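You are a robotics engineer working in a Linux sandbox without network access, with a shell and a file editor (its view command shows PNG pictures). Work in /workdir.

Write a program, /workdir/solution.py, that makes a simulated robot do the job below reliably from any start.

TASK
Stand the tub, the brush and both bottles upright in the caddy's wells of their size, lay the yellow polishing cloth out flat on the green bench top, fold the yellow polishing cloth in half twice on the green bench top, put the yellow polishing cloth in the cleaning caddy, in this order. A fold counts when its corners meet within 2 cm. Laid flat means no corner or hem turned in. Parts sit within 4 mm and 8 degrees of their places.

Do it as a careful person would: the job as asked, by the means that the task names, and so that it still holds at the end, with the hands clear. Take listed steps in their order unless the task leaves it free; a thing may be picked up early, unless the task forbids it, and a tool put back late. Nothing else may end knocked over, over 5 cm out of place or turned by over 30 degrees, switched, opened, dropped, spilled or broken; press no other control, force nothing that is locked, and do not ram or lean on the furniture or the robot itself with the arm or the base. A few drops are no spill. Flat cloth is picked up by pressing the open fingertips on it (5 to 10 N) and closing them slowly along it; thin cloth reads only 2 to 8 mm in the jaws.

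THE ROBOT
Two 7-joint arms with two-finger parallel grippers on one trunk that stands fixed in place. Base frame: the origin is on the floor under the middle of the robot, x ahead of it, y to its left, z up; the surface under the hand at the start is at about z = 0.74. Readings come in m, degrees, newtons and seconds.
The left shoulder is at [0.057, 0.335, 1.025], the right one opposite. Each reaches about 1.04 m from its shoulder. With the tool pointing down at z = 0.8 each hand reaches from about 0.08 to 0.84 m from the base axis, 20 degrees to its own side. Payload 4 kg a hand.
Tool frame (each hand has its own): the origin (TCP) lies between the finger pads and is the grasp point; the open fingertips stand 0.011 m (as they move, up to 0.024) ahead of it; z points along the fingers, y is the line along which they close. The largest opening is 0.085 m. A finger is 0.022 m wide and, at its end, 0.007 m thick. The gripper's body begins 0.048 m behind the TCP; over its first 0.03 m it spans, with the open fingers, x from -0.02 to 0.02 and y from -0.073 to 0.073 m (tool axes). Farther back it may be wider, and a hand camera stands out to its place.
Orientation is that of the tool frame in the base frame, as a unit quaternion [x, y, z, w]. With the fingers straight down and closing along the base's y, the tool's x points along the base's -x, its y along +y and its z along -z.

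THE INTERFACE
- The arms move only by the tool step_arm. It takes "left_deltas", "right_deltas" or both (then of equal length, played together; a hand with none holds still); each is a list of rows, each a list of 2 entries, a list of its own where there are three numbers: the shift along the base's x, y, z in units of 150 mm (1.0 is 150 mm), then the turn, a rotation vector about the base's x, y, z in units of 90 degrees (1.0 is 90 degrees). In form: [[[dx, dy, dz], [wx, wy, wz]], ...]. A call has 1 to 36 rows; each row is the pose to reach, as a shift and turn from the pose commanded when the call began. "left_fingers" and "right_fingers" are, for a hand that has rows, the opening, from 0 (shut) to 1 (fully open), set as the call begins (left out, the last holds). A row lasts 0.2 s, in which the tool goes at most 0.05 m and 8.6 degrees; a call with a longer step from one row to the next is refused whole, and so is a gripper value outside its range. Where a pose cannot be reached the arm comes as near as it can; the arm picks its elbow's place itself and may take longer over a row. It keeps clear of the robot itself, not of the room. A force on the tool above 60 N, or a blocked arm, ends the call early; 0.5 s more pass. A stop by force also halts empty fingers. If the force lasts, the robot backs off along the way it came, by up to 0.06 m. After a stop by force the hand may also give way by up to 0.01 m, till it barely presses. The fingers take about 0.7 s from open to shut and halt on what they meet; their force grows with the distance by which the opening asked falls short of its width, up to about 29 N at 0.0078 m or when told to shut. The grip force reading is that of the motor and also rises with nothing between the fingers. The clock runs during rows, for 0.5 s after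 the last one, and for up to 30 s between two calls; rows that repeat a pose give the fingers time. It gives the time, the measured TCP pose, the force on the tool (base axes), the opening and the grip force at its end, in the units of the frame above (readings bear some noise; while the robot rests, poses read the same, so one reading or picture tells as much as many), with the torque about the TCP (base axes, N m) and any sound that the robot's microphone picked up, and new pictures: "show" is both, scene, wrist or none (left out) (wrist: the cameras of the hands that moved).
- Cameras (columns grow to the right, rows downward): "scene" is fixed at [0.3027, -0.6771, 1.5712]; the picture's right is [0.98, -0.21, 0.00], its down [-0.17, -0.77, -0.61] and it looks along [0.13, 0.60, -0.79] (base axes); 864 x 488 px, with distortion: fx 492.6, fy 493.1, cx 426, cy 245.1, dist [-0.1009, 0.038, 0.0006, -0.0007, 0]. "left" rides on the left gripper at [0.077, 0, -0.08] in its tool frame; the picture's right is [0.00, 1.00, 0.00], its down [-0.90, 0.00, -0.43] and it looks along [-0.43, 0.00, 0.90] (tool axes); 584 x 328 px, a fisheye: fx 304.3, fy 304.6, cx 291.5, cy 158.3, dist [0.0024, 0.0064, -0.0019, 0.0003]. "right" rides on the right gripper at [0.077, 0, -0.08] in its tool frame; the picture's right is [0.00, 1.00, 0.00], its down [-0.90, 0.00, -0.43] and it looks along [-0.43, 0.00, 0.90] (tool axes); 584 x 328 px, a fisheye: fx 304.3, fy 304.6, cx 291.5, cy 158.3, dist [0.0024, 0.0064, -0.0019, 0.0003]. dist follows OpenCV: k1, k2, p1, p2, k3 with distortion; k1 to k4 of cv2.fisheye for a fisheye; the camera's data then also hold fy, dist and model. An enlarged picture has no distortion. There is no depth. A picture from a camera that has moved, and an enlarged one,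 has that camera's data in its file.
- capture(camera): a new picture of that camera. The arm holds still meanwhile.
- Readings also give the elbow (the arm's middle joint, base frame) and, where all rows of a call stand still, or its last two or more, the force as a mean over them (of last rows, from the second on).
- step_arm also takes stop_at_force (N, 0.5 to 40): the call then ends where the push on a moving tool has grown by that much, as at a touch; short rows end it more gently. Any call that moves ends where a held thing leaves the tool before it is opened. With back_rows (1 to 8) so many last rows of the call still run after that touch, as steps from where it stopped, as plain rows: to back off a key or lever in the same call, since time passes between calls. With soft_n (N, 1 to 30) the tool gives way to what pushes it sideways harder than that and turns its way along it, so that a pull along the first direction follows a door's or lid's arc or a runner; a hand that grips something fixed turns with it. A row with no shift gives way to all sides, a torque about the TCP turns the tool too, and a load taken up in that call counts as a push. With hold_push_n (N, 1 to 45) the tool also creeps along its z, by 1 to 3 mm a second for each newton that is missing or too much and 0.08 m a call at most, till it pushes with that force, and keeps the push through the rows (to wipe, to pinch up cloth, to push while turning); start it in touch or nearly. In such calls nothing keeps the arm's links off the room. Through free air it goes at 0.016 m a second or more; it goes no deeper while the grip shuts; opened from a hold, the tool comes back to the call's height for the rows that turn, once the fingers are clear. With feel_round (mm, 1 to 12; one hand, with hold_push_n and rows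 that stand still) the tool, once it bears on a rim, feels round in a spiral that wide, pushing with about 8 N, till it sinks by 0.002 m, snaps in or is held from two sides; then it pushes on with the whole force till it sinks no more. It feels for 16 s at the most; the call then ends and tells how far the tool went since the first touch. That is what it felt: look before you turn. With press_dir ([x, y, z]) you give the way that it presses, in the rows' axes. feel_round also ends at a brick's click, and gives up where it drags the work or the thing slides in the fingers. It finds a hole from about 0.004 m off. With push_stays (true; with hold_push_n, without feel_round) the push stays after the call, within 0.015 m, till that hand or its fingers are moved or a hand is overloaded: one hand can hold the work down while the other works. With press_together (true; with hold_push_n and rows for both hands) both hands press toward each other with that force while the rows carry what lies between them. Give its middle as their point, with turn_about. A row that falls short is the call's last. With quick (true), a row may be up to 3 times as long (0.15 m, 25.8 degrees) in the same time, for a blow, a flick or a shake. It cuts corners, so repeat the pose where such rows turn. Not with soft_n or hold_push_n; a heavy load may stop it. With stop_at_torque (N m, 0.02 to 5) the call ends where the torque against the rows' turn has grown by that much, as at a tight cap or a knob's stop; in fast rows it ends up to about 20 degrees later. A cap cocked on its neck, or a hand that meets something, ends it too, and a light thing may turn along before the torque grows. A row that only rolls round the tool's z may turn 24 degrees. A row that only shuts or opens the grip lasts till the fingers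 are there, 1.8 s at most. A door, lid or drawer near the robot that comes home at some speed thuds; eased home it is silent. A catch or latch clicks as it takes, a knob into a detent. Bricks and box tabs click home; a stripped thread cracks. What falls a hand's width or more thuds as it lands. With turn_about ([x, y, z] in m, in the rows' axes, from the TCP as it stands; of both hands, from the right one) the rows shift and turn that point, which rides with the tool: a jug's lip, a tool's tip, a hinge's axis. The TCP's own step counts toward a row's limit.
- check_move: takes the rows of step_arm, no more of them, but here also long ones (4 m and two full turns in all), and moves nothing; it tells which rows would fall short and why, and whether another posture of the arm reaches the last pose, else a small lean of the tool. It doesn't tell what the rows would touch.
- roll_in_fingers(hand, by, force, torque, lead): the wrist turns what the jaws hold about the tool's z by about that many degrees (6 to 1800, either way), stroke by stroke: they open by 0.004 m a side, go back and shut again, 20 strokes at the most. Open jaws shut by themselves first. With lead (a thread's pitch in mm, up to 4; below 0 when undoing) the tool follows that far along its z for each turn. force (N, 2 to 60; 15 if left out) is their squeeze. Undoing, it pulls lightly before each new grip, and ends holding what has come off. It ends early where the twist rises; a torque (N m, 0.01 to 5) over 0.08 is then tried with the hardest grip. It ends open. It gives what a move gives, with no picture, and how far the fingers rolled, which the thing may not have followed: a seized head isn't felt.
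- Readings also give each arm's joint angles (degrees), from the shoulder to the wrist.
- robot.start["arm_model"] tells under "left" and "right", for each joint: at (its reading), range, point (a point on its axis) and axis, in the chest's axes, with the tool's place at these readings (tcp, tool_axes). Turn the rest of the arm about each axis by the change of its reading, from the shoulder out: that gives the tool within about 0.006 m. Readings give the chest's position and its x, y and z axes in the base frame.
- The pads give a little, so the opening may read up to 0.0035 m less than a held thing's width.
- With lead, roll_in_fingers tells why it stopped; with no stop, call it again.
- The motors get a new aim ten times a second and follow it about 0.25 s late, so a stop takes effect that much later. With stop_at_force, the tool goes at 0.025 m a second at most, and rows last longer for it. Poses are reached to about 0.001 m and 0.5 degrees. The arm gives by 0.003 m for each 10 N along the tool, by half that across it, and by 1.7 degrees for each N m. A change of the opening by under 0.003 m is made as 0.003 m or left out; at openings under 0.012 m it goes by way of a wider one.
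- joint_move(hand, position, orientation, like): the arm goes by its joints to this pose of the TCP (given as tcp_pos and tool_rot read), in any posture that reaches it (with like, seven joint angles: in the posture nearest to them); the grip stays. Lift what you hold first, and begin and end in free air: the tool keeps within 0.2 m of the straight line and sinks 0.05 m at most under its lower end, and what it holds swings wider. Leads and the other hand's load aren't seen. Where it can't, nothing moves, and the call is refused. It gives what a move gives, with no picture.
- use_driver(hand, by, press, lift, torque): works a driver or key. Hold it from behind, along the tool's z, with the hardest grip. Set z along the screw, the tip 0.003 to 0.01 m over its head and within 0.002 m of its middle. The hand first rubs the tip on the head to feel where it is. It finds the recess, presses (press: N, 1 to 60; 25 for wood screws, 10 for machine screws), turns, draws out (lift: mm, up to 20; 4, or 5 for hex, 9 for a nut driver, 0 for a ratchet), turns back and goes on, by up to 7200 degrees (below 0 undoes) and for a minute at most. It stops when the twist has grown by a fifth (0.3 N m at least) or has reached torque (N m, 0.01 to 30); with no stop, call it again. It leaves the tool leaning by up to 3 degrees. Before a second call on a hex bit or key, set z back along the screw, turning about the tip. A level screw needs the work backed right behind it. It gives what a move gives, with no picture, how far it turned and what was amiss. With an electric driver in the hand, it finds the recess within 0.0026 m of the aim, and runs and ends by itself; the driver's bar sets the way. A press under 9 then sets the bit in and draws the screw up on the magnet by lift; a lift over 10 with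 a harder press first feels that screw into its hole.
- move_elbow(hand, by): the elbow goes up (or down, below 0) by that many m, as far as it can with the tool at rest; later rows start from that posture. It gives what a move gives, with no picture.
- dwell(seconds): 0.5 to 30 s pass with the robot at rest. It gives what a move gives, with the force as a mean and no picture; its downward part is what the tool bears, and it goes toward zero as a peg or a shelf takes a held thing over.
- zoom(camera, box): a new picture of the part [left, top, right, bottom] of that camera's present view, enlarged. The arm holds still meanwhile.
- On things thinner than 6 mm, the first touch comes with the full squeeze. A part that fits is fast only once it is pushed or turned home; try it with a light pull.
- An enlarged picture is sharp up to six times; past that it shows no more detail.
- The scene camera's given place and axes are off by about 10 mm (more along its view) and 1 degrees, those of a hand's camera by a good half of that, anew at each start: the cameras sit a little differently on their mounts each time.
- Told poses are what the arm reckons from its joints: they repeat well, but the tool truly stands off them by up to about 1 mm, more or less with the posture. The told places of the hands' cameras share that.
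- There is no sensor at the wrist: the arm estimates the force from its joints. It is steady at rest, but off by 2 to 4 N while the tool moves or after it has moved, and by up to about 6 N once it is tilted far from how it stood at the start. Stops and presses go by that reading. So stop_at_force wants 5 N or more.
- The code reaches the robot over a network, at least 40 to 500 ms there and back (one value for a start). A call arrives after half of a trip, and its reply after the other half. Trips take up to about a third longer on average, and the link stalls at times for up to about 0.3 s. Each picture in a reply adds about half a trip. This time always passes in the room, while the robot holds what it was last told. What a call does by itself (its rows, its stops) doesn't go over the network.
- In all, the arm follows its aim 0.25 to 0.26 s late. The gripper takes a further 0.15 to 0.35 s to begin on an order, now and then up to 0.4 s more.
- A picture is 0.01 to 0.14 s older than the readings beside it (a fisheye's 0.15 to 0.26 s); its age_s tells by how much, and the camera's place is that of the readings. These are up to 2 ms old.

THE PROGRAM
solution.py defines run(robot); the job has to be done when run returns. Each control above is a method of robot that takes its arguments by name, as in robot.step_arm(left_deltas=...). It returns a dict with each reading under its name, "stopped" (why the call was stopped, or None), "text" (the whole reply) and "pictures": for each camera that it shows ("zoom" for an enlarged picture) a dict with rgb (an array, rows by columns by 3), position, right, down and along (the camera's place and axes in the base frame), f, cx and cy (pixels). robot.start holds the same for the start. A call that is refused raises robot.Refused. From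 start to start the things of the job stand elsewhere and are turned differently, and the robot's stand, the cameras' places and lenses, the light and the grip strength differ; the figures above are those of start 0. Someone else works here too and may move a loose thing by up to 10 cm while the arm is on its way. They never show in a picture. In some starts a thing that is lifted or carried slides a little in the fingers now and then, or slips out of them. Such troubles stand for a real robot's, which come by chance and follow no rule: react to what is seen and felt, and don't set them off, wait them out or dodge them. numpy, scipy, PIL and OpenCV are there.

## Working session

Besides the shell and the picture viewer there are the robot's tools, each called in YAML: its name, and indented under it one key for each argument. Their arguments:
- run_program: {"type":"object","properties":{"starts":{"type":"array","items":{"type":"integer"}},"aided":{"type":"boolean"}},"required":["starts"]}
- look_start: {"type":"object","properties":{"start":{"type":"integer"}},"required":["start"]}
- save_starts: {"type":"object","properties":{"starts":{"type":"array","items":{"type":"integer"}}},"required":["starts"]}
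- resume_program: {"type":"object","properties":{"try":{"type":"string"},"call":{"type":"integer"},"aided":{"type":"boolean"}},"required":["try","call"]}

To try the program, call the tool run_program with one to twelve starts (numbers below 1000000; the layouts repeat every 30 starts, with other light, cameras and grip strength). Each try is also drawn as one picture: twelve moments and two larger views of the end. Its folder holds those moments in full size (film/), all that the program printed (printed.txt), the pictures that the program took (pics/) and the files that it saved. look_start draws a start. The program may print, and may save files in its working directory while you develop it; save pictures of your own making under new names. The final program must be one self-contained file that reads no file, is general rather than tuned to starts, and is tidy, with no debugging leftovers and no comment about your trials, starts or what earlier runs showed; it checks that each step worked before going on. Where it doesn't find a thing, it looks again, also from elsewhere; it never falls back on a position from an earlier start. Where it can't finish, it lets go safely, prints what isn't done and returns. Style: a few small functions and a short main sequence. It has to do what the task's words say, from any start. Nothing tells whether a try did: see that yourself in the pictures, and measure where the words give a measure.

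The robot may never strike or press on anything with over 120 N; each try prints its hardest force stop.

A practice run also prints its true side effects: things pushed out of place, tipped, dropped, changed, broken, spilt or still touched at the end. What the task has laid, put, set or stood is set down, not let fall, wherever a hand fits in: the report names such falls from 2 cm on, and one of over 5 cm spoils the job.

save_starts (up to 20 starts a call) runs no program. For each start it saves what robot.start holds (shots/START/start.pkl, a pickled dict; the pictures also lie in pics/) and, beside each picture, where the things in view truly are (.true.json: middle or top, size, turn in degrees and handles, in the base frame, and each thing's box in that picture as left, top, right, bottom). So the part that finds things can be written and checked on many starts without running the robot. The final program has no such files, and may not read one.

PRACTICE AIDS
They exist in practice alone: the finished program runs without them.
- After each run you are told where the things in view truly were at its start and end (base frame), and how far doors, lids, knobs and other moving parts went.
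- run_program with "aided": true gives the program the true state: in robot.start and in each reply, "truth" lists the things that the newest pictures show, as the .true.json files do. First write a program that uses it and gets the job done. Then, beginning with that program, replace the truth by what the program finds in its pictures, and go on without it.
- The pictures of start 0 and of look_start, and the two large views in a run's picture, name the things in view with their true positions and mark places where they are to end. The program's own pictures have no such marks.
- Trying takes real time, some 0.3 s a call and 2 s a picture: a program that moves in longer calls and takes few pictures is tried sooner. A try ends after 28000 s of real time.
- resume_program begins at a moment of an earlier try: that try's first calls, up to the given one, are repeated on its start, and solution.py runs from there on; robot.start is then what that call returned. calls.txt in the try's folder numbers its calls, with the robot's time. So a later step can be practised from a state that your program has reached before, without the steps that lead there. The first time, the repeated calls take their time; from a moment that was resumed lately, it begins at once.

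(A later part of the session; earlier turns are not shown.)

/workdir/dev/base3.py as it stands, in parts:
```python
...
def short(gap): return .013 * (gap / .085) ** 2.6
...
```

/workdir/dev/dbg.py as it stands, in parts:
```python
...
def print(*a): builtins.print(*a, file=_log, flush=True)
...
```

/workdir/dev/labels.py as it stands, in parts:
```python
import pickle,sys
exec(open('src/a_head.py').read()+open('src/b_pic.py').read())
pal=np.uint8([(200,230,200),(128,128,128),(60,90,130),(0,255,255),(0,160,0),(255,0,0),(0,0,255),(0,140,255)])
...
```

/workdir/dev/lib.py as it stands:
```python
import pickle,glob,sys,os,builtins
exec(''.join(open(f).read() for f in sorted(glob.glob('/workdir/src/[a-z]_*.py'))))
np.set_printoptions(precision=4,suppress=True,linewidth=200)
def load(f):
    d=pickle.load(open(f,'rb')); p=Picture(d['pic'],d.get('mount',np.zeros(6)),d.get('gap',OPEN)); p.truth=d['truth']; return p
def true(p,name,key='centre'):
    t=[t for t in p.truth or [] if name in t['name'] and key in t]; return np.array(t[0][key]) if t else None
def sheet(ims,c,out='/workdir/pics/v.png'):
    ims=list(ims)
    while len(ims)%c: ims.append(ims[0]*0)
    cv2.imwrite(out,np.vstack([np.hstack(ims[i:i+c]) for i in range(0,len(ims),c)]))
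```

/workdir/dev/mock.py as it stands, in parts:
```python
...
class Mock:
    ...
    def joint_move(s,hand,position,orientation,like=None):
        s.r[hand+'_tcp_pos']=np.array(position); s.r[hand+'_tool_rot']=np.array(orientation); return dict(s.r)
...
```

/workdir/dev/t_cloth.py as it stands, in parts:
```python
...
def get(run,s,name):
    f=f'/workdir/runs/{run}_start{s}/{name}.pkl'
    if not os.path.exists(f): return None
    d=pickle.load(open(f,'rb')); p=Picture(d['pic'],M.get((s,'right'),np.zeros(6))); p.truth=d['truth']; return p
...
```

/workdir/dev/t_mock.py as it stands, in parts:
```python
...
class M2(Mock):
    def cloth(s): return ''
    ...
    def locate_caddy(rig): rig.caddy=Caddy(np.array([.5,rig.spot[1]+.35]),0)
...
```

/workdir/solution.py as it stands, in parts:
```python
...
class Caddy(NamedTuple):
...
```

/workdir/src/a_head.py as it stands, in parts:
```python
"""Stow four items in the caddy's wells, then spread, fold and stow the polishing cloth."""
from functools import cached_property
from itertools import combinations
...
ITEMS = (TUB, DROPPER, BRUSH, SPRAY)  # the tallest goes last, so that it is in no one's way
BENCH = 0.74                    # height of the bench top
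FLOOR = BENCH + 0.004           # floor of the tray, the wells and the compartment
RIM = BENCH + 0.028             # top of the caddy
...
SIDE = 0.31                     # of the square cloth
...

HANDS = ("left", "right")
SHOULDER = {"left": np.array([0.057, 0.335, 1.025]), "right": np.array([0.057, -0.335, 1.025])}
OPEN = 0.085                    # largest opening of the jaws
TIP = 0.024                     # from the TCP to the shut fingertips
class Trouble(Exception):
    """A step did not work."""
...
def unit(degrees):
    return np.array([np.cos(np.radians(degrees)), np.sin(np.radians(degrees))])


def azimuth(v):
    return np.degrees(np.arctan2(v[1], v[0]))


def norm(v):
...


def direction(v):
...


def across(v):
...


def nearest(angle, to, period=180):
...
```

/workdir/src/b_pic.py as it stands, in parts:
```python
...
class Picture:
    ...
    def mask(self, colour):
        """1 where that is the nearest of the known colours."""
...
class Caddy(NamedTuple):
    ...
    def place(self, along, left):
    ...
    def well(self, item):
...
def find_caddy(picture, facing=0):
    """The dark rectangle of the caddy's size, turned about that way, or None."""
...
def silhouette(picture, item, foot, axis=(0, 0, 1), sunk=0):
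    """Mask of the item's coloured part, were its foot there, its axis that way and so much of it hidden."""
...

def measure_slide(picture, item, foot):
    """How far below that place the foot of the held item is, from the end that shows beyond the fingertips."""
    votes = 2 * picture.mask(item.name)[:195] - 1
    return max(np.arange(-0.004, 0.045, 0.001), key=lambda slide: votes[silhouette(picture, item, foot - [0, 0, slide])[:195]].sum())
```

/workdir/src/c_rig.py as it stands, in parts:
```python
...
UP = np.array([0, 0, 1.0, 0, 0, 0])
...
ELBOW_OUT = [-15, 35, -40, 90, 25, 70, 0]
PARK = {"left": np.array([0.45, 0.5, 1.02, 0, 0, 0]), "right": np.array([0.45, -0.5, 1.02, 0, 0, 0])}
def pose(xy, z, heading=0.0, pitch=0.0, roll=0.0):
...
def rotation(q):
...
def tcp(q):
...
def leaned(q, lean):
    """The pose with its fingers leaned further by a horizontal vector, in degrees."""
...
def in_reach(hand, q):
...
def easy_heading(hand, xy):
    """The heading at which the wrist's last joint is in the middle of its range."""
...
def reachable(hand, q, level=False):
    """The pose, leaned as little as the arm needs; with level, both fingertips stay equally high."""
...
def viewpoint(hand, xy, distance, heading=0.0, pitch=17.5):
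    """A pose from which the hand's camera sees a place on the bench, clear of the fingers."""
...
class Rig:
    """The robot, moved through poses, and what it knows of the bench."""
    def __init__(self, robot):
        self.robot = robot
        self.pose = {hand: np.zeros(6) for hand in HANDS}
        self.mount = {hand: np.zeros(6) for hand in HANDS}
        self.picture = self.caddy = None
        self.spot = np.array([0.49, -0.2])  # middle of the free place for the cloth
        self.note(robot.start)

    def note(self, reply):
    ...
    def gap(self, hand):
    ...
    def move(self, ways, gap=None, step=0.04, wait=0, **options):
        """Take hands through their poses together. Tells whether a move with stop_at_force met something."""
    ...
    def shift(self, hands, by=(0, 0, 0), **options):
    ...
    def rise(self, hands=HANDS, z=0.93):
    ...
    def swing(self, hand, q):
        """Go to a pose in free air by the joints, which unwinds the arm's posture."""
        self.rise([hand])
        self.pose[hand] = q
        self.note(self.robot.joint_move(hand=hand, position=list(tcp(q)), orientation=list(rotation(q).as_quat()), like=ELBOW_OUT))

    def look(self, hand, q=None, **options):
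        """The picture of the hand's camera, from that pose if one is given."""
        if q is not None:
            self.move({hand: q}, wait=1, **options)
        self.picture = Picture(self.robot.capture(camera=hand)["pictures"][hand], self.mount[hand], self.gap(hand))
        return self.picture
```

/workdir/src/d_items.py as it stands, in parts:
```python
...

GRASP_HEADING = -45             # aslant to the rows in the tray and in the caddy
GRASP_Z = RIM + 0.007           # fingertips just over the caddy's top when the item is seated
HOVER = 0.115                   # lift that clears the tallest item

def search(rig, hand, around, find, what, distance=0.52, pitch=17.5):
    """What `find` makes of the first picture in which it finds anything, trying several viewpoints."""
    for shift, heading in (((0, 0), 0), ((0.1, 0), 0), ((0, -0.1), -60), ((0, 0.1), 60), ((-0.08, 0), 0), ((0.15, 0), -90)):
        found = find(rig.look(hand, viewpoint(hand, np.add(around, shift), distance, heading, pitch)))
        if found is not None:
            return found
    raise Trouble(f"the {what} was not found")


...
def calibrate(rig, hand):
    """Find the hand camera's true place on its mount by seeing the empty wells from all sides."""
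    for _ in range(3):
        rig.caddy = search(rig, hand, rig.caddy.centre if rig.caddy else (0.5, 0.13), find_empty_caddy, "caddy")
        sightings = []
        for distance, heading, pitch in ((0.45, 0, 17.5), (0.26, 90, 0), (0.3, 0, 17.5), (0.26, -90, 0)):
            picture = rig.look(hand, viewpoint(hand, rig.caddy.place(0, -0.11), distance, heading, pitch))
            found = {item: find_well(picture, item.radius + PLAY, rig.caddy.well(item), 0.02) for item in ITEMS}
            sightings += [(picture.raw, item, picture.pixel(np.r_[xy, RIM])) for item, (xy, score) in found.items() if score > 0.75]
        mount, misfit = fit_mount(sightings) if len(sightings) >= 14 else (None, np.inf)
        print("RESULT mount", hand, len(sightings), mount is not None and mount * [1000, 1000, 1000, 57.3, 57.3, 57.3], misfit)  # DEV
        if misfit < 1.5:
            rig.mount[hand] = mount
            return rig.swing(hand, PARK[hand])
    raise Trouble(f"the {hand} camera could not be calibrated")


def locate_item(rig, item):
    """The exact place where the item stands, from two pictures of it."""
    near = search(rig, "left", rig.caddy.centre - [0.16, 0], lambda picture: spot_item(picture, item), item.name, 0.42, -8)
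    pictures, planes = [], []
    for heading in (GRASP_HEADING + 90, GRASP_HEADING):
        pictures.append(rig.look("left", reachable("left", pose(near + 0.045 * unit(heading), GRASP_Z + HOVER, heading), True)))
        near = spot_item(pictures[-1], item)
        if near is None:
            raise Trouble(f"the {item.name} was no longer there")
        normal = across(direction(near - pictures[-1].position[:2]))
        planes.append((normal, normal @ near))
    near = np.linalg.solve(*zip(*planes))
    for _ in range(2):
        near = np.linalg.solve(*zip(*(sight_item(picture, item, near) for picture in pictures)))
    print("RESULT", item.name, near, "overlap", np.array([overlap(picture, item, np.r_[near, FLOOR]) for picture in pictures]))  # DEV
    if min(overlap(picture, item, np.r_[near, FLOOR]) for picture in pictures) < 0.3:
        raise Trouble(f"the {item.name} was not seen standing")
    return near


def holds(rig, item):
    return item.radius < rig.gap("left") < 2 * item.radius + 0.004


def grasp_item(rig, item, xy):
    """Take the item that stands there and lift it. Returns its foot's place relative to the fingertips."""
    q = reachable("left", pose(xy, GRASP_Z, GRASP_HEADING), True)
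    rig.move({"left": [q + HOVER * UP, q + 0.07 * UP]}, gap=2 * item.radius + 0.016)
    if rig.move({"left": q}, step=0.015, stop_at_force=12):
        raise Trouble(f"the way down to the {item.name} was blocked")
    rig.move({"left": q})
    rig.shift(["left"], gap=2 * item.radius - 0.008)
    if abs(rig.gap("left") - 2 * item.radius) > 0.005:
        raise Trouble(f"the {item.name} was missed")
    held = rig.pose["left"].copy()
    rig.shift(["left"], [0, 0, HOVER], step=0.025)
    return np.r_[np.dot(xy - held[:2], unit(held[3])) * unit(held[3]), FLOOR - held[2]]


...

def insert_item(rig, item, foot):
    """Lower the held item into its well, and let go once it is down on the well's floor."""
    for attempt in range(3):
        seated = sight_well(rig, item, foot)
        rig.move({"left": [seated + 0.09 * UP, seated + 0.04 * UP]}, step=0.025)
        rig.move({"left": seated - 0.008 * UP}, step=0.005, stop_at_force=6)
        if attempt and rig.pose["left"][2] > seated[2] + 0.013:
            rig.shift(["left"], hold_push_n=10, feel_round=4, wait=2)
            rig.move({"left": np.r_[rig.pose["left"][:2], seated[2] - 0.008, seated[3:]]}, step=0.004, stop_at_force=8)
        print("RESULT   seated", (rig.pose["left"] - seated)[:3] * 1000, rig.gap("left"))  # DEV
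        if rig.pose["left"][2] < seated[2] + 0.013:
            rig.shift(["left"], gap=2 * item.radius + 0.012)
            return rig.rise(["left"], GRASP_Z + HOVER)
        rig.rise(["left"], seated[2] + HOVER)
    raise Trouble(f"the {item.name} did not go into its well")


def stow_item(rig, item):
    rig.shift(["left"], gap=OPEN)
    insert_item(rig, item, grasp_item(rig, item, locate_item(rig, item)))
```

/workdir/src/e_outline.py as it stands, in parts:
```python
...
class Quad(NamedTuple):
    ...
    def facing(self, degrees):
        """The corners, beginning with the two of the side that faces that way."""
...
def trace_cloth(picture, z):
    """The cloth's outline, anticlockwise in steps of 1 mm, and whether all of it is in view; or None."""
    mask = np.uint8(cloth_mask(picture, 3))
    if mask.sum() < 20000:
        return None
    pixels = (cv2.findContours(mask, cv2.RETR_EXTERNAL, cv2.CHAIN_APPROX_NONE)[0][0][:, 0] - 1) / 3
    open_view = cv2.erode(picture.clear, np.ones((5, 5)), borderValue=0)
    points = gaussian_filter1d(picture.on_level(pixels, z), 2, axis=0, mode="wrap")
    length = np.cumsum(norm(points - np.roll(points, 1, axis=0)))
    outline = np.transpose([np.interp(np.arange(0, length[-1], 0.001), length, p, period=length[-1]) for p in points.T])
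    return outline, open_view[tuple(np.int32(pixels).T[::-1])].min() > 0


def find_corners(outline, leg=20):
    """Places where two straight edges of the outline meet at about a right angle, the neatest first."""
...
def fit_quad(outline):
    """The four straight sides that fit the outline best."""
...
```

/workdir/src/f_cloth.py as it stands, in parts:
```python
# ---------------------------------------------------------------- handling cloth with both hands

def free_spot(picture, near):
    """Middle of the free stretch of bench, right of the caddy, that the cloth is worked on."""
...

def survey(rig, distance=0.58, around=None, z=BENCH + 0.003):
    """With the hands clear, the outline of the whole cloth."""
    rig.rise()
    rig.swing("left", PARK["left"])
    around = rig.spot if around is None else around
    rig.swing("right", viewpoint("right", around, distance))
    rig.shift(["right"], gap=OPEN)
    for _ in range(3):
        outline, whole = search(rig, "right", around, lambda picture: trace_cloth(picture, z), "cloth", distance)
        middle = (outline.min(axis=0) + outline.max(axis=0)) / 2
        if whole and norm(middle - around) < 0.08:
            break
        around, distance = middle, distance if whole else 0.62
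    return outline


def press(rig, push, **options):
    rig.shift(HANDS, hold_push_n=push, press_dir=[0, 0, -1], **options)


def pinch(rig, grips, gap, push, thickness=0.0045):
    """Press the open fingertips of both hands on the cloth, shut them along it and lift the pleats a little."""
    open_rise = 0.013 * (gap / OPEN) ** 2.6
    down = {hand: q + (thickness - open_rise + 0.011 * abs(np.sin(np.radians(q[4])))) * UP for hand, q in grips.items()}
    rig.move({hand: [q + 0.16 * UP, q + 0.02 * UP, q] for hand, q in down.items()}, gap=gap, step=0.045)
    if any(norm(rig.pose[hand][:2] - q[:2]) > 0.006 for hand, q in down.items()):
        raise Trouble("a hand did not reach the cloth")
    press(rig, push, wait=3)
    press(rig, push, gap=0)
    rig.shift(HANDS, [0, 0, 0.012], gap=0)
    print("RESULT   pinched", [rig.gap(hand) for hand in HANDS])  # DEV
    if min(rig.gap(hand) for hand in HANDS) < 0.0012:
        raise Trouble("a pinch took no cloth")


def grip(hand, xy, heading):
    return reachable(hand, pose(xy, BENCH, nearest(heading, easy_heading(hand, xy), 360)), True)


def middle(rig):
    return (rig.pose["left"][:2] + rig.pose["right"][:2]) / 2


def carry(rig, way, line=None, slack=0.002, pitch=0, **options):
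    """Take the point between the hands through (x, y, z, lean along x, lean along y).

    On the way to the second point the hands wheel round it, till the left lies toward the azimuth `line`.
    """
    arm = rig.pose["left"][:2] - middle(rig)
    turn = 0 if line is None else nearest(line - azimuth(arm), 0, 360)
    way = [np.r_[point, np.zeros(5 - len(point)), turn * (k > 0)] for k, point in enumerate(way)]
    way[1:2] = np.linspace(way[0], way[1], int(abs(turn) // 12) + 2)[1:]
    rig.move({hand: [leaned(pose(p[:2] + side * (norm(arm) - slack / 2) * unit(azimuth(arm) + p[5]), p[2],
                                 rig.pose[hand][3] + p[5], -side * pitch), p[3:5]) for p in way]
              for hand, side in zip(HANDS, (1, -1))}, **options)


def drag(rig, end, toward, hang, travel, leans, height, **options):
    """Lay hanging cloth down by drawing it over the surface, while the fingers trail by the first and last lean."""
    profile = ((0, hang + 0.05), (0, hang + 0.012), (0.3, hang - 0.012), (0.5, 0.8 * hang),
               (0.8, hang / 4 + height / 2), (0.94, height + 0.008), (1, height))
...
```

```bash
cd /workdir
cp -r src dev/src_027
python3 - <<'E'
import re
s=open('src/f_cloth.py').read()
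head=s[:s.index('def press(')]
head=head.replace("handling cloth with both hands","handling cloth")
head=head.replace('''def survey(rig, distance=0.58, around=None, z=BENCH + 0.003):
    """With the hands clear, the outline of the whole cloth."""
    rig.rise()
    rig.swing("left", PARK["left"])
    around = rig.spot if around is None else around
    rig.swing("right", viewpoint("right", around, distance))
    rig.shift(["right"], gap=OPEN)
    for _ in range(3):
        outline, whole = search(rig, "right", around, lambda picture: trace_cloth(picture, z), "cloth", distance)
''','''def survey(rig, around, distance, z):
    """With the hands clear, the outline of the whole cloth."""
    rig.rise()
    rig.swing("left", PARK["left"])
    rig.swing("right", viewpoint("right", around, distance))
    rig.shift(["right"], gap=OPEN)
    for _ in range(3):
        outline, whole = search(rig, "right", around, lambda picture: trace_cloth(picture, z), "cloth", distance)
''')
body='''def pinch(rig, grips, gap, push, thickness=0.0045):
    """Press the open fingertips on the cloth, shut them along it and lift the pleats a little."""
    open_rise = 0.013 * (gap / OPEN) ** 2.6
    down = {hand: q + (thickness - open_rise + 0.011 * abs(np.sin(np.radians(q[4])))) * UP for hand, q in grips.items()}
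    rig.move({hand: [q + 0.16 * UP, q + 0.02 * UP, q] for hand, q in down.items()}, gap=gap, step=0.045)
    if any(norm(rig.pose[hand][:2] - q[:2]) > 0.006 for hand, q in down.items()):
        raise Trouble("a hand did not reach the cloth")
    rig.shift(grips, hold_push_n=push, press_dir=[0, 0, -1], wait=3 + int(thickness / 0.01) * 3)
    rig.shift(grips, hold_push_n=push, press_dir=[0, 0, -1], gap=0)
    rig.shift(grips, [0, 0, 0.012], gap=0)
    print("RESULT   pinched", [rig.gap(hand) for hand in grips])  # DEV
    if min(rig.gap(hand) for hand in grips) < 0.0012:
        raise Trouble("a pinch took no cloth")


def grip(hand, xy, heading, period=360):
    return reachable(hand, pose(xy, BENCH, nearest(heading, easy_heading(hand, xy), period)), True)


def middle(rig):
    return (rig.pose["left"][:2] + rig.pose["right"][:2]) / 2


def carry(rig, way, line=None, slack=0.002, pitch=0, **options):
    """Take the point between the hands through (x, y, z, lean along x, lean along y).

    On the way to the second point the hands wheel round it, till the left lies toward the azimuth `line`.
    """
    arm = rig.pose["left"][:2] - middle(rig)
    turn = 0 if line is None else nearest(line - azimuth(arm), 0, 360)
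    way = [np.r_[point, np.zeros(5 - len(point)), turn * (k > 0)] for k, point in enumerate(way)]
    way[1:2] = np.linspace(way[0], way[1], int(abs(turn) // 12) + 2)[1:]
    rig.move({hand: [leaned(pose(p[:2] + side * (norm(arm) - slack / 2) * unit(azimuth(arm) + p[5]), p[2],
                                 rig.pose[hand][3] + p[5], -side * pitch), p[3:5]) for p in way]
              for hand, side in zip(HANDS, (1, -1))}, **options)


def drag(rig, end, toward, hang, travel, leans, height, **options):
    """Lay hanging cloth down by drawing it over the surface, while the fingers trail by the first and last lean."""
    profile = ((0, hang + 0.05), (0, hang + 0.012), (0.3, hang - 0.012), (0.5, 0.8 * hang),
               (0.8, hang / 4 + height / 2), (0.94, height + 0.008), (1, height))
    carry(rig, [(*(end - toward * travel * (1 - part)), BENCH + z, *(-toward * np.interp(part, [0.3, 0.9], leans)))
                for part, z in profile], slack=0, **options)


def slide(rig, by, z):
    """Move both hands, as upright as they can be, to this height and along the bench."""
    rig.move({hand: reachable(hand, pose(rig.pose[hand][:2] + by, z, rig.pose[hand][3]), True) for hand in HANDS}, step=0.01)


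def trail(rig, hand):
    """Let the cloth hang from this hand alone, and lay it lengthwise across the free spot."""
    other = HANDS[hand == "left"]
    rig.shift([other], gap=0.04)
    rig.swing(other, PARK[other])
    start, end = rig.spot - [0.18, 0], rig.spot + [0.17, 0]
    heading = nearest(90, easy_heading(hand, end))
    rig.move({hand: [pose(rig.pose[hand][:2], 1.1, rig.pose[hand][3]), pose(start, 1.25, heading),
                     pose(start, 1.19, heading), pose(end, BENCH + 0.02, heading)]})
    rig.shift([hand], gap=0.04)


def let_go(rig):
    """After a mishap, lay down any cloth that is still held, and open the hands."""
    for hand in HANDS[::-1]:
        if 0.0005 < rig.gap(hand) < 0.02 and rig.pose[hand][2] > BENCH + 0.045:
            with suppress(Trouble):
                trail(rig, hand)
    rig.shift(HANDS, gap=0.04)


# ---------------------------------------------------------------- spreading

def hand_points(q):
    return tcp(q) + rotation(q).apply([(0, 0.055, -0.07), (0, 0, -0.07), (0, -0.055, -0.07), (0.077, 0, -0.09)])


def feasible(rig, grips):
    """Whether the arms reach these grips, with the hands clear of each other and of the caddy."""
    points = [hand_points(q) for q in grips.values()]
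    return (all(norm(a[:, None] - b).min() > 0.07 for a, b in combinations(points, 2))
            and np.vstack(points)[:, 1].max() < rig.spot[1] + 0.2
            and all(abs(q[4]) < 35 and abs(q[3] - easy_heading(hand, q[:2])) < 155 and in_reach(hand, q) for hand, q in grips.items()))


def corner_pairs(outline):
    """Ways to lift the cloth by two corners: their cost, the grips and, if they end one hem, the way into the cloth."""
    mostly_open = cv2.contourArea(np.float32(outline)) > 0.55 * SIDE ** 2
    for pair in combinations(find_corners(outline), 2):
        a, b = sorted(pair, key=lambda corner: -corner.place @ unit(65))
        along, length = direction(a.place - b.place), norm(a.place - b.place)
        cost = a.flaw + b.flaw + 0.002 * (along[1] < 0.4) + 0.01 * (length > SIDE + 0.015)
        path = abs(nearest(a.index - b.index, 0, len(outline))) * 0.001
        if mostly_open and SIDE - 0.04 < length < path < min(1.08 * length, SIDE + 0.02):
            inward = across(along) * np.sign(across(along) @ (a.inward + b.inward))
            yield cost - 0.004, {"left": grip("left", a.place - 0.014 * along + 0.013 * inward, azimuth(along) - 180),
                                 "right": grip("right", b.place + 0.014 * along + 0.013 * inward, azimuth(along))}, inward
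            continue
        for flips in ((0, 0), (180, 0), (0, 180), (180, 180)):
            yield cost + 3e-6 * sum(flips), {hand: grip(hand, corner.place + 0.015 * corner.inward, azimuth(corner.inward) + turn + flip)
                                             for hand, corner, turn, flip in zip(HANDS, (a, b), (90, -90), flips)}, None


def stretch(rig):
    """Draw the hands apart till the cloth is taut, and bring them side by side. Returns by how much the span is short."""
    arm = rig.pose["left"][:2] - middle(rig)
    spare = np.r_[direction(arm) * max(SIDE / 2 - 0.015 - norm(arm), 0), 0, 0, 0, 0]
    rig.move({"left": rig.pose["left"] + spare, "right": rig.pose["right"] - spare}, step=0.005, stop_at_force=9)
    half = norm(rig.pose["left"][:2] - middle(rig)) - 0.004
    print("RESULT   span %.3f" % (2 * half), [rig.gap(hand) for hand in HANDS])  # DEV
    if half < 0.08 or arm[1] < 0.4 * norm(arm):
        carry(rig, [(*middle(rig), 1.1), (*rig.spot, 1.1)], 90)
    else:
        rig.move({hand: pose(rig.spot + [0, side * half], 1.1, nearest(0, rig.pose[hand][3] + 90 - azimuth(arm)))
                  for hand, side in zip(HANDS, (1, -1))})
    return SIDE - 0.03 - 2 * half


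def lay_out(rig, centre, way, hang):
    """Lay the hanging cloth down round a place, drawing it away from the robot (way 1) or toward it (-1)."""
    toward = np.array([way, 0])
    end = centre + toward * (SIDE / 2 - 0.012)
    drag(rig, end, toward, hang, abs(end[0] - np.clip(end[0] - 0.4 * way, 0.22, 0.74)), (30 * (way < 0), 0), 0.022)
    slide(rig, -0.004 * toward, BENCH + 0.0055)
    rig.shift(HANDS, gap=0.04)
    slide(rig, 0.045 * toward, BENCH + 0.0055)


def fetch(rig, outline):
    """Take the cloth with one hand, well clear of the caddy's items, and trail it across the free spot."""
    locate_caddy(rig)
    inside = outline + 0.02 * (outline.mean(axis=0) - outline) / norm(outline.mean(axis=0) - outline)[:, None]
    room = np.min([norm(inside - rig.caddy.well(item)) for item in ITEMS], axis=0)
    xy = inside[np.argmax(np.minimum(room, 0.12) - 0.1 * norm(inside - rig.spot) + 0.01 * np.random.rand(len(inside)))]
    hand = HANDS[int(xy[1] < 0)]
    rig.swing(HANDS[hand == "left"], PARK[HANDS[hand == "left"]])
    pinch(rig, {hand: grip(hand, xy, rig.caddy.turn + 90, 180)}, 0.04, 7, RIM - BENCH + 0.006)
    trail(rig, hand)


def spread(rig, outline):
    """Lift the cloth by the best two corners and lay it out again."""
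    rig.spreads += 1
    rig.spot = free_spot(rig.picture, rig.spot)
    options = [option for option in corner_pairs(outline) if feasible(rig, option[1])]
    if not options:
        return fetch(rig, outline)
    _, grips, inward = min(options, key=lambda option: option[0] + 0.0005 * max(rig.spreads - 2, 0) * np.random.rand())
    print("RESULT   grips", rig.spot, np.round(grips["left"], 3).tolist(), np.round(grips["right"], 3).tolist(), inward)  # DEV
    pinch(rig, grips, 0.04, 7)
    carry(rig, [(*middle(rig), 0.9), (*rig.spot, 1.1)], None if inward is None else 90)
    if inward is None:
        lay_out(rig, rig.spot - [0, min(stretch(rig) / 2, 0.045)], 1, 0.25)
    else:
        lay_out(rig, rig.spot, -np.sign(inward[0]), 0.28)


def smooth(rig, outline):
    """Stroke each corner outward with shut fingers, while the other hand holds the cloth down."""
    corners = fit_quad(outline).facing(90)
    for ends in (corners[::2], corners[1::2]):
        def at(hand, inside, z):
            tip, opposite = ends if hand == "left" else ends[::-1]
            q = grip(hand, tip + inside * direction(opposite - tip), azimuth(opposite - tip) + 90, 180)
            return q + (z + 0.011 * abs(np.sin(np.radians(q[4])))) * UP

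        rig.move({hand: [at(hand, 0.06, 0.17), at(hand, 0.06, 0.02)] for hand in HANDS}, gap=0)
        rig.move({"left": [at("left", 0.06, 0.0035), at("left", 0.008, 0.0035), at("left", 0.008, 0.0015), at("left", 0.008, 0.0015)],
                  "right": [at("right", 0.06, 0.0015), at("right", 0.06, 0.0015), at("right", 0.06, 0.0035), at("right", 0, 0.0035)]}, step=0.008)
        rig.rise(z=BENCH + 0.17)


# ---------------------------------------------------------------- folding and stowing

FIRST_SPINE, SECOND_SPINE = 70, 135     # the ways that the folds come to face


def drape(rig, end, facing, hang, travel, leans, height):
    """Lift the pinched line till the halves hang together, lay them down with the fold facing that way, and let go."""
    toward, top = unit(facing), BENCH + hang + 0.05
    line = nearest(facing + 90, 90)
    carry(rig, [(*middle(rig), top), (*(end - toward * travel), top, *(-toward * leans[0]))], line, step=0.025)
    print("RESULT   hanging", [rig.gap(hand) for hand in HANDS]); rig.look("right")  # DEV
    drag(rig, end, toward, hang, travel, leans, height, step=0.02)
    rig.shift(HANDS, gap=0.025)
    rig.move({hand: np.r_[q[:3] - rotation(q).apply([0, 0, 0.07]), q[3:]] for hand, q in rig.pose.items()}, step=0.02)


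def fold_once(rig, outline):
    left, right = fit_quad(outline).facing(90).reshape(2, 2, 2).mean(axis=1)
    along = direction(right - left)
    pinch(rig, {"left": grip("left", left + 0.0155 * along, azimuth(along)),
                "right": grip("right", right - 0.0155 * along, azimuth(along))}, 0.04, 7)
    drape(rig, rig.spot + [0.015, 0.095], FIRST_SPINE, 0.14, 0.26, (20, 0), 0.014)


def fold_again(rig, outline):
    spine, hems = fit_quad(outline).facing(FIRST_SPINE).reshape(2, 2, 2)
    along = across(direction(spine[0] - spine[1]))
    left = spine.mean(axis=0)
    right = left - along * (along @ (left - hems.mean(axis=0)))
    pinch(rig, {"left": grip("left", left - 0.0175 * along, azimuth(along)),
                "right": grip("right", right + 0.0165 * along, azimuth(along) - 180)}, 0.08, 8, 0.005)
    drape(rig, rig.spot, SECOND_SPINE, 0.12, 0.21, (40, 45), 0.02)


def stow(rig, outline):
    """Take the folded cloth along its last fold and lay it in the caddy's compartment."""
    rig.swing("right", PARK["right"])
    locate_caddy(rig)
    right, left = fit_quad(outline).facing(SECOND_SPINE)[1::-1]
    along = direction(left - right)
    inward = -0.035 * across(along)
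    pinch(rig, {"left": grip("left", left - 0.0195 * along + inward, azimuth(along)),
                "right": grip("right", right + 0.0195 * along + inward, azimuth(along) - 180)}, OPEN, 10, 0.009)
    toward = -unit(rig.caddy.turn)
    end = rig.caddy.place(-0.02, 0.042)
    carry(rig, [(*middle(rig), 0.97), (*(end - 0.145 * toward), 0.97, *(-30 * toward))], rig.caddy.turn + 90, step=0.03)
    print("RESULT   hanging", [rig.gap(hand) for hand in HANDS]); rig.look("right")  # DEV
    drag(rig, end, toward, 0.088, 0.145, (30, 0), 0.014, pitch=8, step=0.015)
    rig.shift(HANDS, gap=0.03, wait=2)
    rig.shift(HANDS, [*(0.05 * toward), -0.003], step=0.01)


# ---------------------------------------------------------------- the cloth from heap to caddy

def lies_as(outline, short, long, flaw):
    """Whether the outline is a neat rectangle of that size: layers that do not meet make it larger or ragged."""
    quad = fit_quad(outline)
    return np.abs(np.sort(quad.sides) - [short, short, long, long] - 0.002).max() < 0.012 and quad.flaws.max() < flaw


def in_compartment(rig, outline):
    locate_caddy(rig)
    local = (outline - rig.caddy.place(0, 0.034)) @ np.transpose([unit(rig.caddy.turn), unit(rig.caddy.turn + 90)])
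    print("RESULT   in caddy", np.int32(local.min(axis=0) * 1000), np.int32(local.max(axis=0) * 1000))  # DEV
    return np.abs(local).max() < 0.115


def stow_cloth(rig):
    """Look at the cloth after each step; go on if the step worked, and else go back as far as need be."""
    steps = [(spread, None), (smooth, (SIDE, SIDE, 0.026)), (fold_once, (SIDE, SIDE, 0.009)),
             (fold_again, (SIDE / 2, SIDE, 0.01)), (stow, (SIDE / 2, SIDE / 2, 0.01))]
    last, repeats = 0, 0
    for _ in range(40):
        around = rig.caddy.place(0, 0.034) if last == 4 else rig.spot
        outline = survey(rig, around, 0.58 if last < 3 else 0.36, BENCH + (0.003, 0.003, 0.003, 0.006, 0.01)[last])
        quad = fit_quad(outline); print("RESULT after", steps[last][0].__name__, rig.robot.n, np.int32(quad.sides * 1000), np.int32(quad.flaws * 1000), rig.robot.cloth())  # DEV
        if last == 4 and lies_as(outline, SIDE / 2, SIDE / 2, 0.014) and in_compartment(rig, outline):
            return
        stage = max(k for k, (_, shape) in enumerate(steps[:last + 2])
                    if not shape or lies_as(outline, *shape) and (k != last or repeats < 1))
        last, repeats = stage, (repeats + 1) * (stage == last)
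        try:
            steps[stage][0](rig, outline)
        except Trouble as trouble:
            print("Trying again:", trouble)
            let_go(rig)
    raise Trouble("the cloth's steps kept failing")


'''
open('src/f_cloth.py','w').write(head+body)

s=open('src/a_head.py').read()
s=s.replace('from functools import','from contextlib import suppress\nfrom functools import')
open('src/a_head.py','w').write(s)
s=open('src/c_rig.py').read()
s=s.replace('''        self.note(robot.start)
''','''        self.spreads = 0
        self.note(robot.start)
''')
s=s.replace('''        self.rise([hand])
        self.pose[hand] = q
        self.note(self.robot.joint_move(hand=hand, position=list(tcp(q)), orientation=list(rotation(q).as_quat()), like=ELBOW_OUT))
''','''        self.rise([hand])
        try:
            reply = self.robot.joint_move(hand=hand, position=list(tcp(q)), orientation=list(rotation(q).as_quat()), like=ELBOW_OUT)
        except self.robot.Refused:
            return self.move({hand: q})
        self.pose[hand] = q
        self.note(reply)
''')
open('src/c_rig.py','w').write(s)
E
cat dev/t_mock.py | head -60
```

```text
import sys; sys.argv=['x']; __name__='m'
exec(open('/workdir/dev/t_cloth.py').read()); exec(open('/workdir/dev/mock.py').read().split("    def capture")[0])
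class M2(Mock):
    def cloth(s): return ''
    def step_arm(s,**k):
        r=Mock.step_arm(s,**k); r['left_finger_gap']=r['right_finger_gap']=.003; return r
for st in (4,8,23,24):
    robot=M2(f'x_start{st}'); rig=Rig(robot); pics=[get('016',st,n) for n in ('heap','pass1','pass2','fold1','fold2')]
    it=iter(pics)
    def survey(rig,*a):
        rig.swing('left',PARK['left']); rig.swing('right',viewpoint('right',rig.spot,.58)); rig.picture=next(it); return trace_cloth(rig.picture,.743)[0]
    Rig.look=lambda s,*a,**k: pics[-1]
    def locate_caddy(rig): rig.caddy=Caddy(np.array([.5,rig.spot[1]+.35]),0)
    stow_cloth(rig, fold_again(rig, fold_once(rig, spread_cloth(rig)))); print(robot.t)
```

```bash
cd /workdir; python3 - <<'E'
s=open('src/f_cloth.py').read()
a=s.index('def survey('); b=s.index('def pinch(')
s=s[:a]+'''def survey(rig, closest, z):
    """With the hands clear, the outline of the whole cloth from right above it. Also finds the free spot anew."""
    around, distance = rig.spot, 0.58
    rig.rise()
    for look in range(4):
        hand = HANDS[int(around[1] < 0.05)]
        rig.park(OTHER[hand])
        rig.swing(hand, viewpoint(hand, around, distance))
        outline, whole = search(rig, hand, around, lambda picture: trace_cloth(picture, z), "cloth", distance)
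        if look == 0:
            rig.spot = free_spot(rig.picture, rig.spot)
        centre = (outline.min(axis=0) + outline.max(axis=0)) / 2
        if whole and norm(centre - around) < 0.08 and distance <= closest:
            break
        around, distance = centre, closest if whole else 0.6
        closest = max(closest, distance) if look else closest
    return outline


'''+s[b:]
s=s.replace('''    other = HANDS[hand == "left"]
    rig.shift([other], gap=0.04)
    rig.swing(other, PARK[other])
''','''    rig.shift([OTHER[hand]], gap=0.04)
    rig.park(OTHER[hand])
''')
s=s.replace('''    rig.swing(HANDS[hand == "left"], PARK[HANDS[hand == "left"]])
''','''    rig.park(OTHER[hand])
''')
s=s.replace('''    rig.spot = free_spot(rig.picture, rig.spot)
    options = [''','''    options = [''')
s=s.replace('''    rig.swing("right", PARK["right"])
    locate_caddy(rig)
''','''    locate_caddy(rig)
''')
s=s.replace('''        around = rig.caddy.place(0, 0.034) if last == 4 else rig.spot
        outline = survey(rig, around, 0.58 if last < 3 else 0.36, BENCH + (0.003, 0.003, 0.003, 0.006, 0.01)[last])
''','''        outline = survey(rig, 0.58 if last < 3 else 0.36, BENCH + (0.003, 0.003, 0.003, 0.006, 0.01)[last])
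''')
open('src/f_cloth.py','w').write(s)

s=open('src/e_outline.py').read()
s=s.replace("mask.sum() < 20000","mask.sum() < 9000")
open('src/e_outline.py','w').write(s)

s=open('src/a_head.py').read()
s=s.replace('''HANDS = ("left", "right")
''','''HANDS = ("left", "right")
OTHER = {"left": "right", "right": "left"}
''')
open('src/a_head.py','w').write(s)

s=open('src/c_rig.py').read()
s=s.replace('''    def look(self, hand''','''    def park(self, hand):
        if norm(self.pose[hand][:3] - PARK[hand][:3]) > 0.02:
            self.swing(hand, PARK[hand])

    def look(self, hand''')
open('src/c_rig.py','w').write(s)

s=open('src/b_pic.py').read()
s=s.replace('''def measure_slide(''','''def stands_in_well(picture, item, caddy):
    expected = silhouette(picture, item, np.r_[caddy.well(item), FLOOR], sunk=RIM - FLOOR)
    print("RESULT   in well", item.name, "%.2f" % (picture.mask(item.name)[expected].sum() / expected.sum()))  # DEV
    return picture.mask(item.name)[expected].sum() > 0.25 * expected.sum()


def measure_slide(''')
open('src/b_pic.py','w').write(s)

s=open('src/d_items.py').read()
s=s.replace('''GRASP_HEADING = -45             # aslant to the rows in the tray and in the caddy
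''','')
s=s.replace('''def search(rig, hand, around, find, what, distance=0.52, pitch=17.5):
    """What `find` makes of the first picture in which it finds anything, trying several viewpoints."""
''','''def search(rig, hand, around, find, what, distance=0.52, pitch=17.5, gap=OPEN):
    """What `find` makes of the first picture in which it finds anything, trying several viewpoints."""
    rig.park(OTHER[hand])
''')
s=s.replace('''distance, heading, pitch)))
        if found is not None:''','''distance, heading, pitch), gap=gap, wait=3))
        if found is not None:''')
s=s.replace('''def locate_caddy(rig):
    rig.caddy = search(rig, "left", rig.caddy.centre, lambda picture: find_caddy(picture, rig.caddy.turn), "caddy")
''','''def locate_caddy(rig):
    rig.caddy = search(rig, "left", rig.caddy.centre, lambda picture: find_caddy(picture, rig.caddy.turn), "caddy", gap=None)
''')
s=s.replace("return rig.swing(hand, PARK[hand])","return")
s=s.replace('''def locate_item(rig, item):
    """The exact place where the item stands, from two pictures of it."""''','''def locate_item(rig, item, heading):
    """The exact place where the item stands, from two pictures of it."""''')
s=s.replace('''    for heading in (GRASP_HEADING + 90, GRASP_HEADING):
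        pictures.append(rig.look("left", reachable("left", pose(near + 0.045 * unit(heading), GRASP_Z + HOVER, heading), True)))''','''    for side in (-heading, heading):
        pictures.append(rig.look("left", reachable("left", pose(near + 0.045 * unit(side), GRASP_Z + HOVER, side), True)))''')
s=s.replace('''    return item.radius < rig.gap("left") < 2 * item.radius + 0.004
''','''    return abs(rig.gap("left") - 2 * item.radius) < 0.005
''')
s=s.replace('''def grasp_item(rig, item, xy):
    """Take the item that stands there and lift it. Returns its foot's place relative to the fingertips."""
    q = reachable("left", pose(xy, GRASP_Z, GRASP_HEADING), True)
''','''def grasp_item(rig, item, q):
    """Take the item that stands at that pose and lift it. Returns its foot's place relative to the fingertips."""
''')
s=s.replace('''    if abs(rig.gap("left") - 2 * item.radius) > 0.005:
''','''    if not holds(rig, item):
''')
s=s.replace("np.dot(xy - held[:2], unit(held[3]))","np.dot(q[:2] - held[:2], unit(held[3]))")
s=s.replace('''            rig.shift(["left"], gap=2 * item.radius + 0.012)
            return rig.rise(["left"], GRASP_Z + HOVER)
''','''            return release_item(rig, item)
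''')
s=s.replace('''def insert_item(''','''def release_item(rig, item):
    rig.shift(["left"], gap=2 * item.radius + 0.012, wait=1)
    rig.rise(["left"], GRASP_Z + HOVER)


def insert_item(''')
a=s.index('def stow_item(')
s=s[:a]+'''def stow_item(rig, item, heading):
    """Move the item to its well; where that fails, stand it back where it was."""
    q = reachable("left", pose(locate_item(rig, item, heading), GRASP_Z, heading), True)
    try:
        insert_item(rig, item, grasp_item(rig, item, q))
    except Trouble:
        if holds(rig, item):
            rig.rise(["left"])
            rig.move({"left": [pose(q[:2], 0.93, *q[3:]), q + 0.06 * UP]})
            rig.move({"left": q - 0.012 * UP}, step=0.005, stop_at_force=6)
        release_item(rig, item)
        raise


def stow_items(rig):
    """Stow the items, with the jaws aslant to their row, until all are seen to stand in their wells."""
    missing = ITEMS
    for heading in (-45, -45, 45, -45):
        for item in missing:
            try:
                stow_item(rig, item, heading)
            except Trouble as trouble:
                print("Trying again:", trouble)
        locate_caddy(rig)
        picture = rig.look("left", viewpoint("left", rig.caddy.place(0, -0.11), 0.34, 90, -15), gap=OPEN)
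        missing = [item for item in ITEMS if not stands_in_well(picture, item, rig.caddy)]
        if not missing:
            return
    raise Trouble("not in its well: " + ", ".join(item.name for item in missing))


'''
open('src/d_items.py','w').write(s)
s=open('src/c_rig.py').read()
s=s.replace('''    def look(self, hand, q=None, **options):
        """The picture of the hand's camera, from that pose if one is given."""
        if q is not None:
            self.move({hand: q}, wait=1, **options)
''','''    def look(self, hand, q=None, wait=1, **options):
        """The picture of the hand's camera, from that pose if one is given."""
        if q is not None:
            self.move({hand: q}, wait=wait, **options)
''')
open('src/c_rig.py','w').write(s)
open('src/z_main.py','w').write('''# ---------------------------------------------------------------- the job

def run(robot):
    rig = Rig(robot)
    to_do = ["standing the items in their wells", "laying out, folding and stowing the cloth"]
    try:
        for hand in HANDS:
            rig.park(hand)
        for hand in HANDS[::-1]:
            calibrate(rig, hand)
        stow_items(rig)
        to_do.pop(0)
        stow_cloth(rig)
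        print("The items stand in their wells and the folded cloth lies in the caddy.")
    except (Trouble, robot.Refused) as trouble:
        print(f"Not done: {'; '.join(to_do)} ({trouble}).")
    with suppress(Trouble, robot.Refused):
        let_go(rig)
        rig.rise()
''')
E
cat > dev/build.sh <<'E'
#!/bin/bash
# build.sh [main file] : debug build ; build.sh final
cd /workdir
if [ "$1" = final ]; then cat src/[a-z]_*.py | grep -v '# *DEV$' > solution.py; else cat src/[a-z]_*.py $1 dev/dbg.py > solution.py; fi
python3 -m py_compile solution.py
E
sed -i 's/"^RESULT\\|REFUSED\\|Error"/"^RESULT\\|REFUSED\\|Error\\|^Trying\\|^Not done\\|^The items"/' dev/res.sh; cat dev/res.sh; cat dev/mock.py; cat dev/t_cloth.py | head -30; ls dev; python3 -m pyflakes --version
```

```text
#!/bin/bash
# res.sh NNN [width] [grep pattern]
for d in $(ls -d runs/$1_start* | sort -t t -k3 -n); do echo "== ${d#*start}"; grep -h "^RESULT\|REFUSED\|Error\|^Trying\|^Not done\|^The items" $d/log.txt | grep -E "${3:-.}" | sed 's/^RESULT //; s/, /,/g' | tr -s ' ' | cut -c1-${2:-170}; done
# kinematic stand-in for the robot: checks row limits and crashes of an experiment, nothing else
import sys,os,pickle,json,glob,numpy as np
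from scipy.spatial.transform import Rotation as Rot
class Refused(Exception): pass
class Mock:
    Refused=Refused
    def __init__(s,run):
        st=int(run.split('start')[-1]); s.run=run; s.start=pickle.load(open(f'/workdir/shots/{st%30}/start.pkl','rb')); s.r={k:v for k,v in s.start.items() if k!='pictures'}
        t=json.load(open(glob.glob(f'/workdir/shots/{st%30}/pics/*scene*.true.json')[0])); s.start['truth']=t if isinstance(t,list) else t['things']; s.r['text']=''; s.r['stopped']=None; s.t=0
    def joint_move(s,hand,position,orientation,like=None):
        s.r[hand+'_tcp_pos']=np.array(position); s.r[hand+'_tool_rot']=np.array(orientation); return dict(s.r)
    def step_arm(s,**k):
        for h in('left','right'):
            if h+'_deltas' not in k: continue
            d=np.array(k[h+'_deltas']); assert 1<=len(d)<=36
            P=np.vstack([[0,0,0],d[:,0]*.15]); Q=Rot.from_rotvec(np.vstack([[0,0,0],d[:,1]*np.pi/2]))
            a=np.linalg.norm(np.diff(P,axis=0),axis=1).max(); b=np.degrees((Q[1:]*Q[:-1].inv()).magnitude()).max()
            if a>.05 or b>8.6: raise Refused(f'{h} {a} {b}')
            s.r[h+'_tcp_pos']=s.r[h+'_tcp_pos']+P[-1]; s.r[h+'_tool_rot']=(Q[-1]*Rot.from_quat(s.r[h+'_tool_rot'])).as_quat(); n=len(d)
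        s.t+=n*.2+.5; s.r['t']=round(s.t,1); return dict(s.r)
exec(open('/workdir/dev/lib.py').read())
M=pickle.load(open('/workdir/dev/mounts014.pkl','rb'))
def mm(v): return (np.asarray(v)*1000).round().astype(int).tolist()
def get(run,s,name):
    f=f'/workdir/runs/{run}_start{s}/{name}.pkl'
    if not os.path.exists(f): return None
    d=pickle.load(open(f,'rb')); p=Picture(d['pic'],M.get((s,'right'),np.zeros(6))); p.truth=d['truth']; return p
if __name__=='__main__':
  for name in sys.argv[2:]:
    for s in (3,4,5,6,7,8,9,11,13,15,23,24):
        p=get(sys.argv[1],s,name)
        if p is None: continue
        C=true(p,'cloth','own_corners'); o,whole=trace_cloth(p,BENCH+.003)
        area=cv2.contourArea(np.float32(o*1000),True)/1e6
        if name in('heap','pass1'):
            print(name,s,whole,round(area/SIDE**2,2),[(int(np.argmin(norm(C[:,:2]-c.place))),mm(norm(C[:,:2]-c.place).min()),round(float(c.flaw)*1000,1),int(azimuth(c.inward))) for c in find_corners(o)])
        else:
            q=fit_quad(o); k=[np.argmin(norm(C[:,:2]-c)) for c in q.corners]
            print(name,s,int(whole),round(area/SIDE**2,3),'sides',mm(q.sides),'flaws',mm(q.flaws),'local',[round(1000*float(min([c.flaw for c in find_corners(o) if norm(c.place-x)<.02]+[.009])),1) for x in q.corners],'true off',mm(norm(C[k,:2]-q.corners)),'z',mm(C[k,2]-.741),'spread',mm(max(norm(a-b) for a in C for b in C)))
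base.py
base2.py
base3.py
build.sh
colstat.py
corners.py
crop.py
dbg.py
e1.py
e10.py
e11.py
e12.py
e13.py
e14.py
e15.py
e16.py
e17.py
e2.py
e3.py
e4.py
e5.py
e6.py
e7.py
e8.py
e9.py
grips.py
known.py
labels.py
lib.py
lib13.py
mock.py
mounts014.pkl
res.sh
sheet.py
src_027
t2.py
t3.py
t_cal.py
t_cloth.py
t_item.py
t_mock.py
t_rad.py
top.py
python3.13: No module named pyflakes
```

```bash
cd /workdir; sed -i 's/if 0.0005 < rig.gap(hand) < 0.02 and/if 0.0005 < rig.gap(hand) < 0.015 and/' src/f_cloth.py; cat > dev/t_mock.py <<'E'
import sys; sys.argv=['x']; __name__='m'
exec(open('/workdir/dev/t_cloth.py').read()); exec(open('/workdir/dev/mock.py').read().split("    def capture")[0])
class M2(Mock):
    n=0
    def cloth(s): return ''
    def step_arm(s,**k):
        r=Mock.step_arm(s,**k); r['left_finger_gap']=r['right_finger_gap']=.003; return r
for st in (4,8,23,24):
    robot=M2(f'x_start{st}'); rig=Rig(robot); pics=[get('016',st,n) for n in ('heap','pass1','pass2','fold1','fold2')]
    O=[trace_cloth(p,.743)[0] for p in pics]
    def look(s,hand,q=None,wait=1,**k):
        if q is not None: s.move({hand:q},wait=wait,**k)
        s.picture=pics[0]; return pics[0]
    Rig.look=look
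    def locate_caddy(rig): rig.caddy=Caddy(np.array([.5,rig.spot[1]+.35]),0)
    for f,o in zip((spread,spread,smooth,fold_once,fold_again,stow,fetch),(0,1,2,2,3,4,0)):
        survey(rig,.58,.743); t=robot.t; f(rig,O[o]); print(st,f.__name__,round(robot.t-t))
    let_go(rig); print(lies_as(O[2],SIDE,SIDE,.009),lies_as(O[3],SIDE/2,SIDE,.01),lies_as(O[4],SIDE/2,SIDE/2,.01),in_compartment(rig,O[4]))
E
python3 dev/t_mock.py 2>&1 | grep -v RESULT | tr '\n' ';'; dev/build.sh; tail -5 solution.py
```

```text
4 spread 29;4 spread 19;4 smooth 21;4 fold_once 20;4 fold_again 19;4 stow 23;4 fetch 17;True True True False;8 spread 29;8 spread 18;8 smooth 21;8 fold_once 20;8 fold_again 19;8 stow 23;8 fetch 17;True True True False;23 spread 29;23 spread 19;23 smooth 23;23 fold_once 20;23 fold_again 19;23 stow 26;23 fetch 17;True True True False;24 spread 29;24 spread 19;24 smooth 21;24 fold_once 20;24 fold_again 19;24 stow 23;24 fetch 17;True True True False;_run = run
def run(robot):
    try: _run(Spy(robot))
    except Exception:
        import traceback; print(traceback.format_exc()); print('RESULT CRASH')
```

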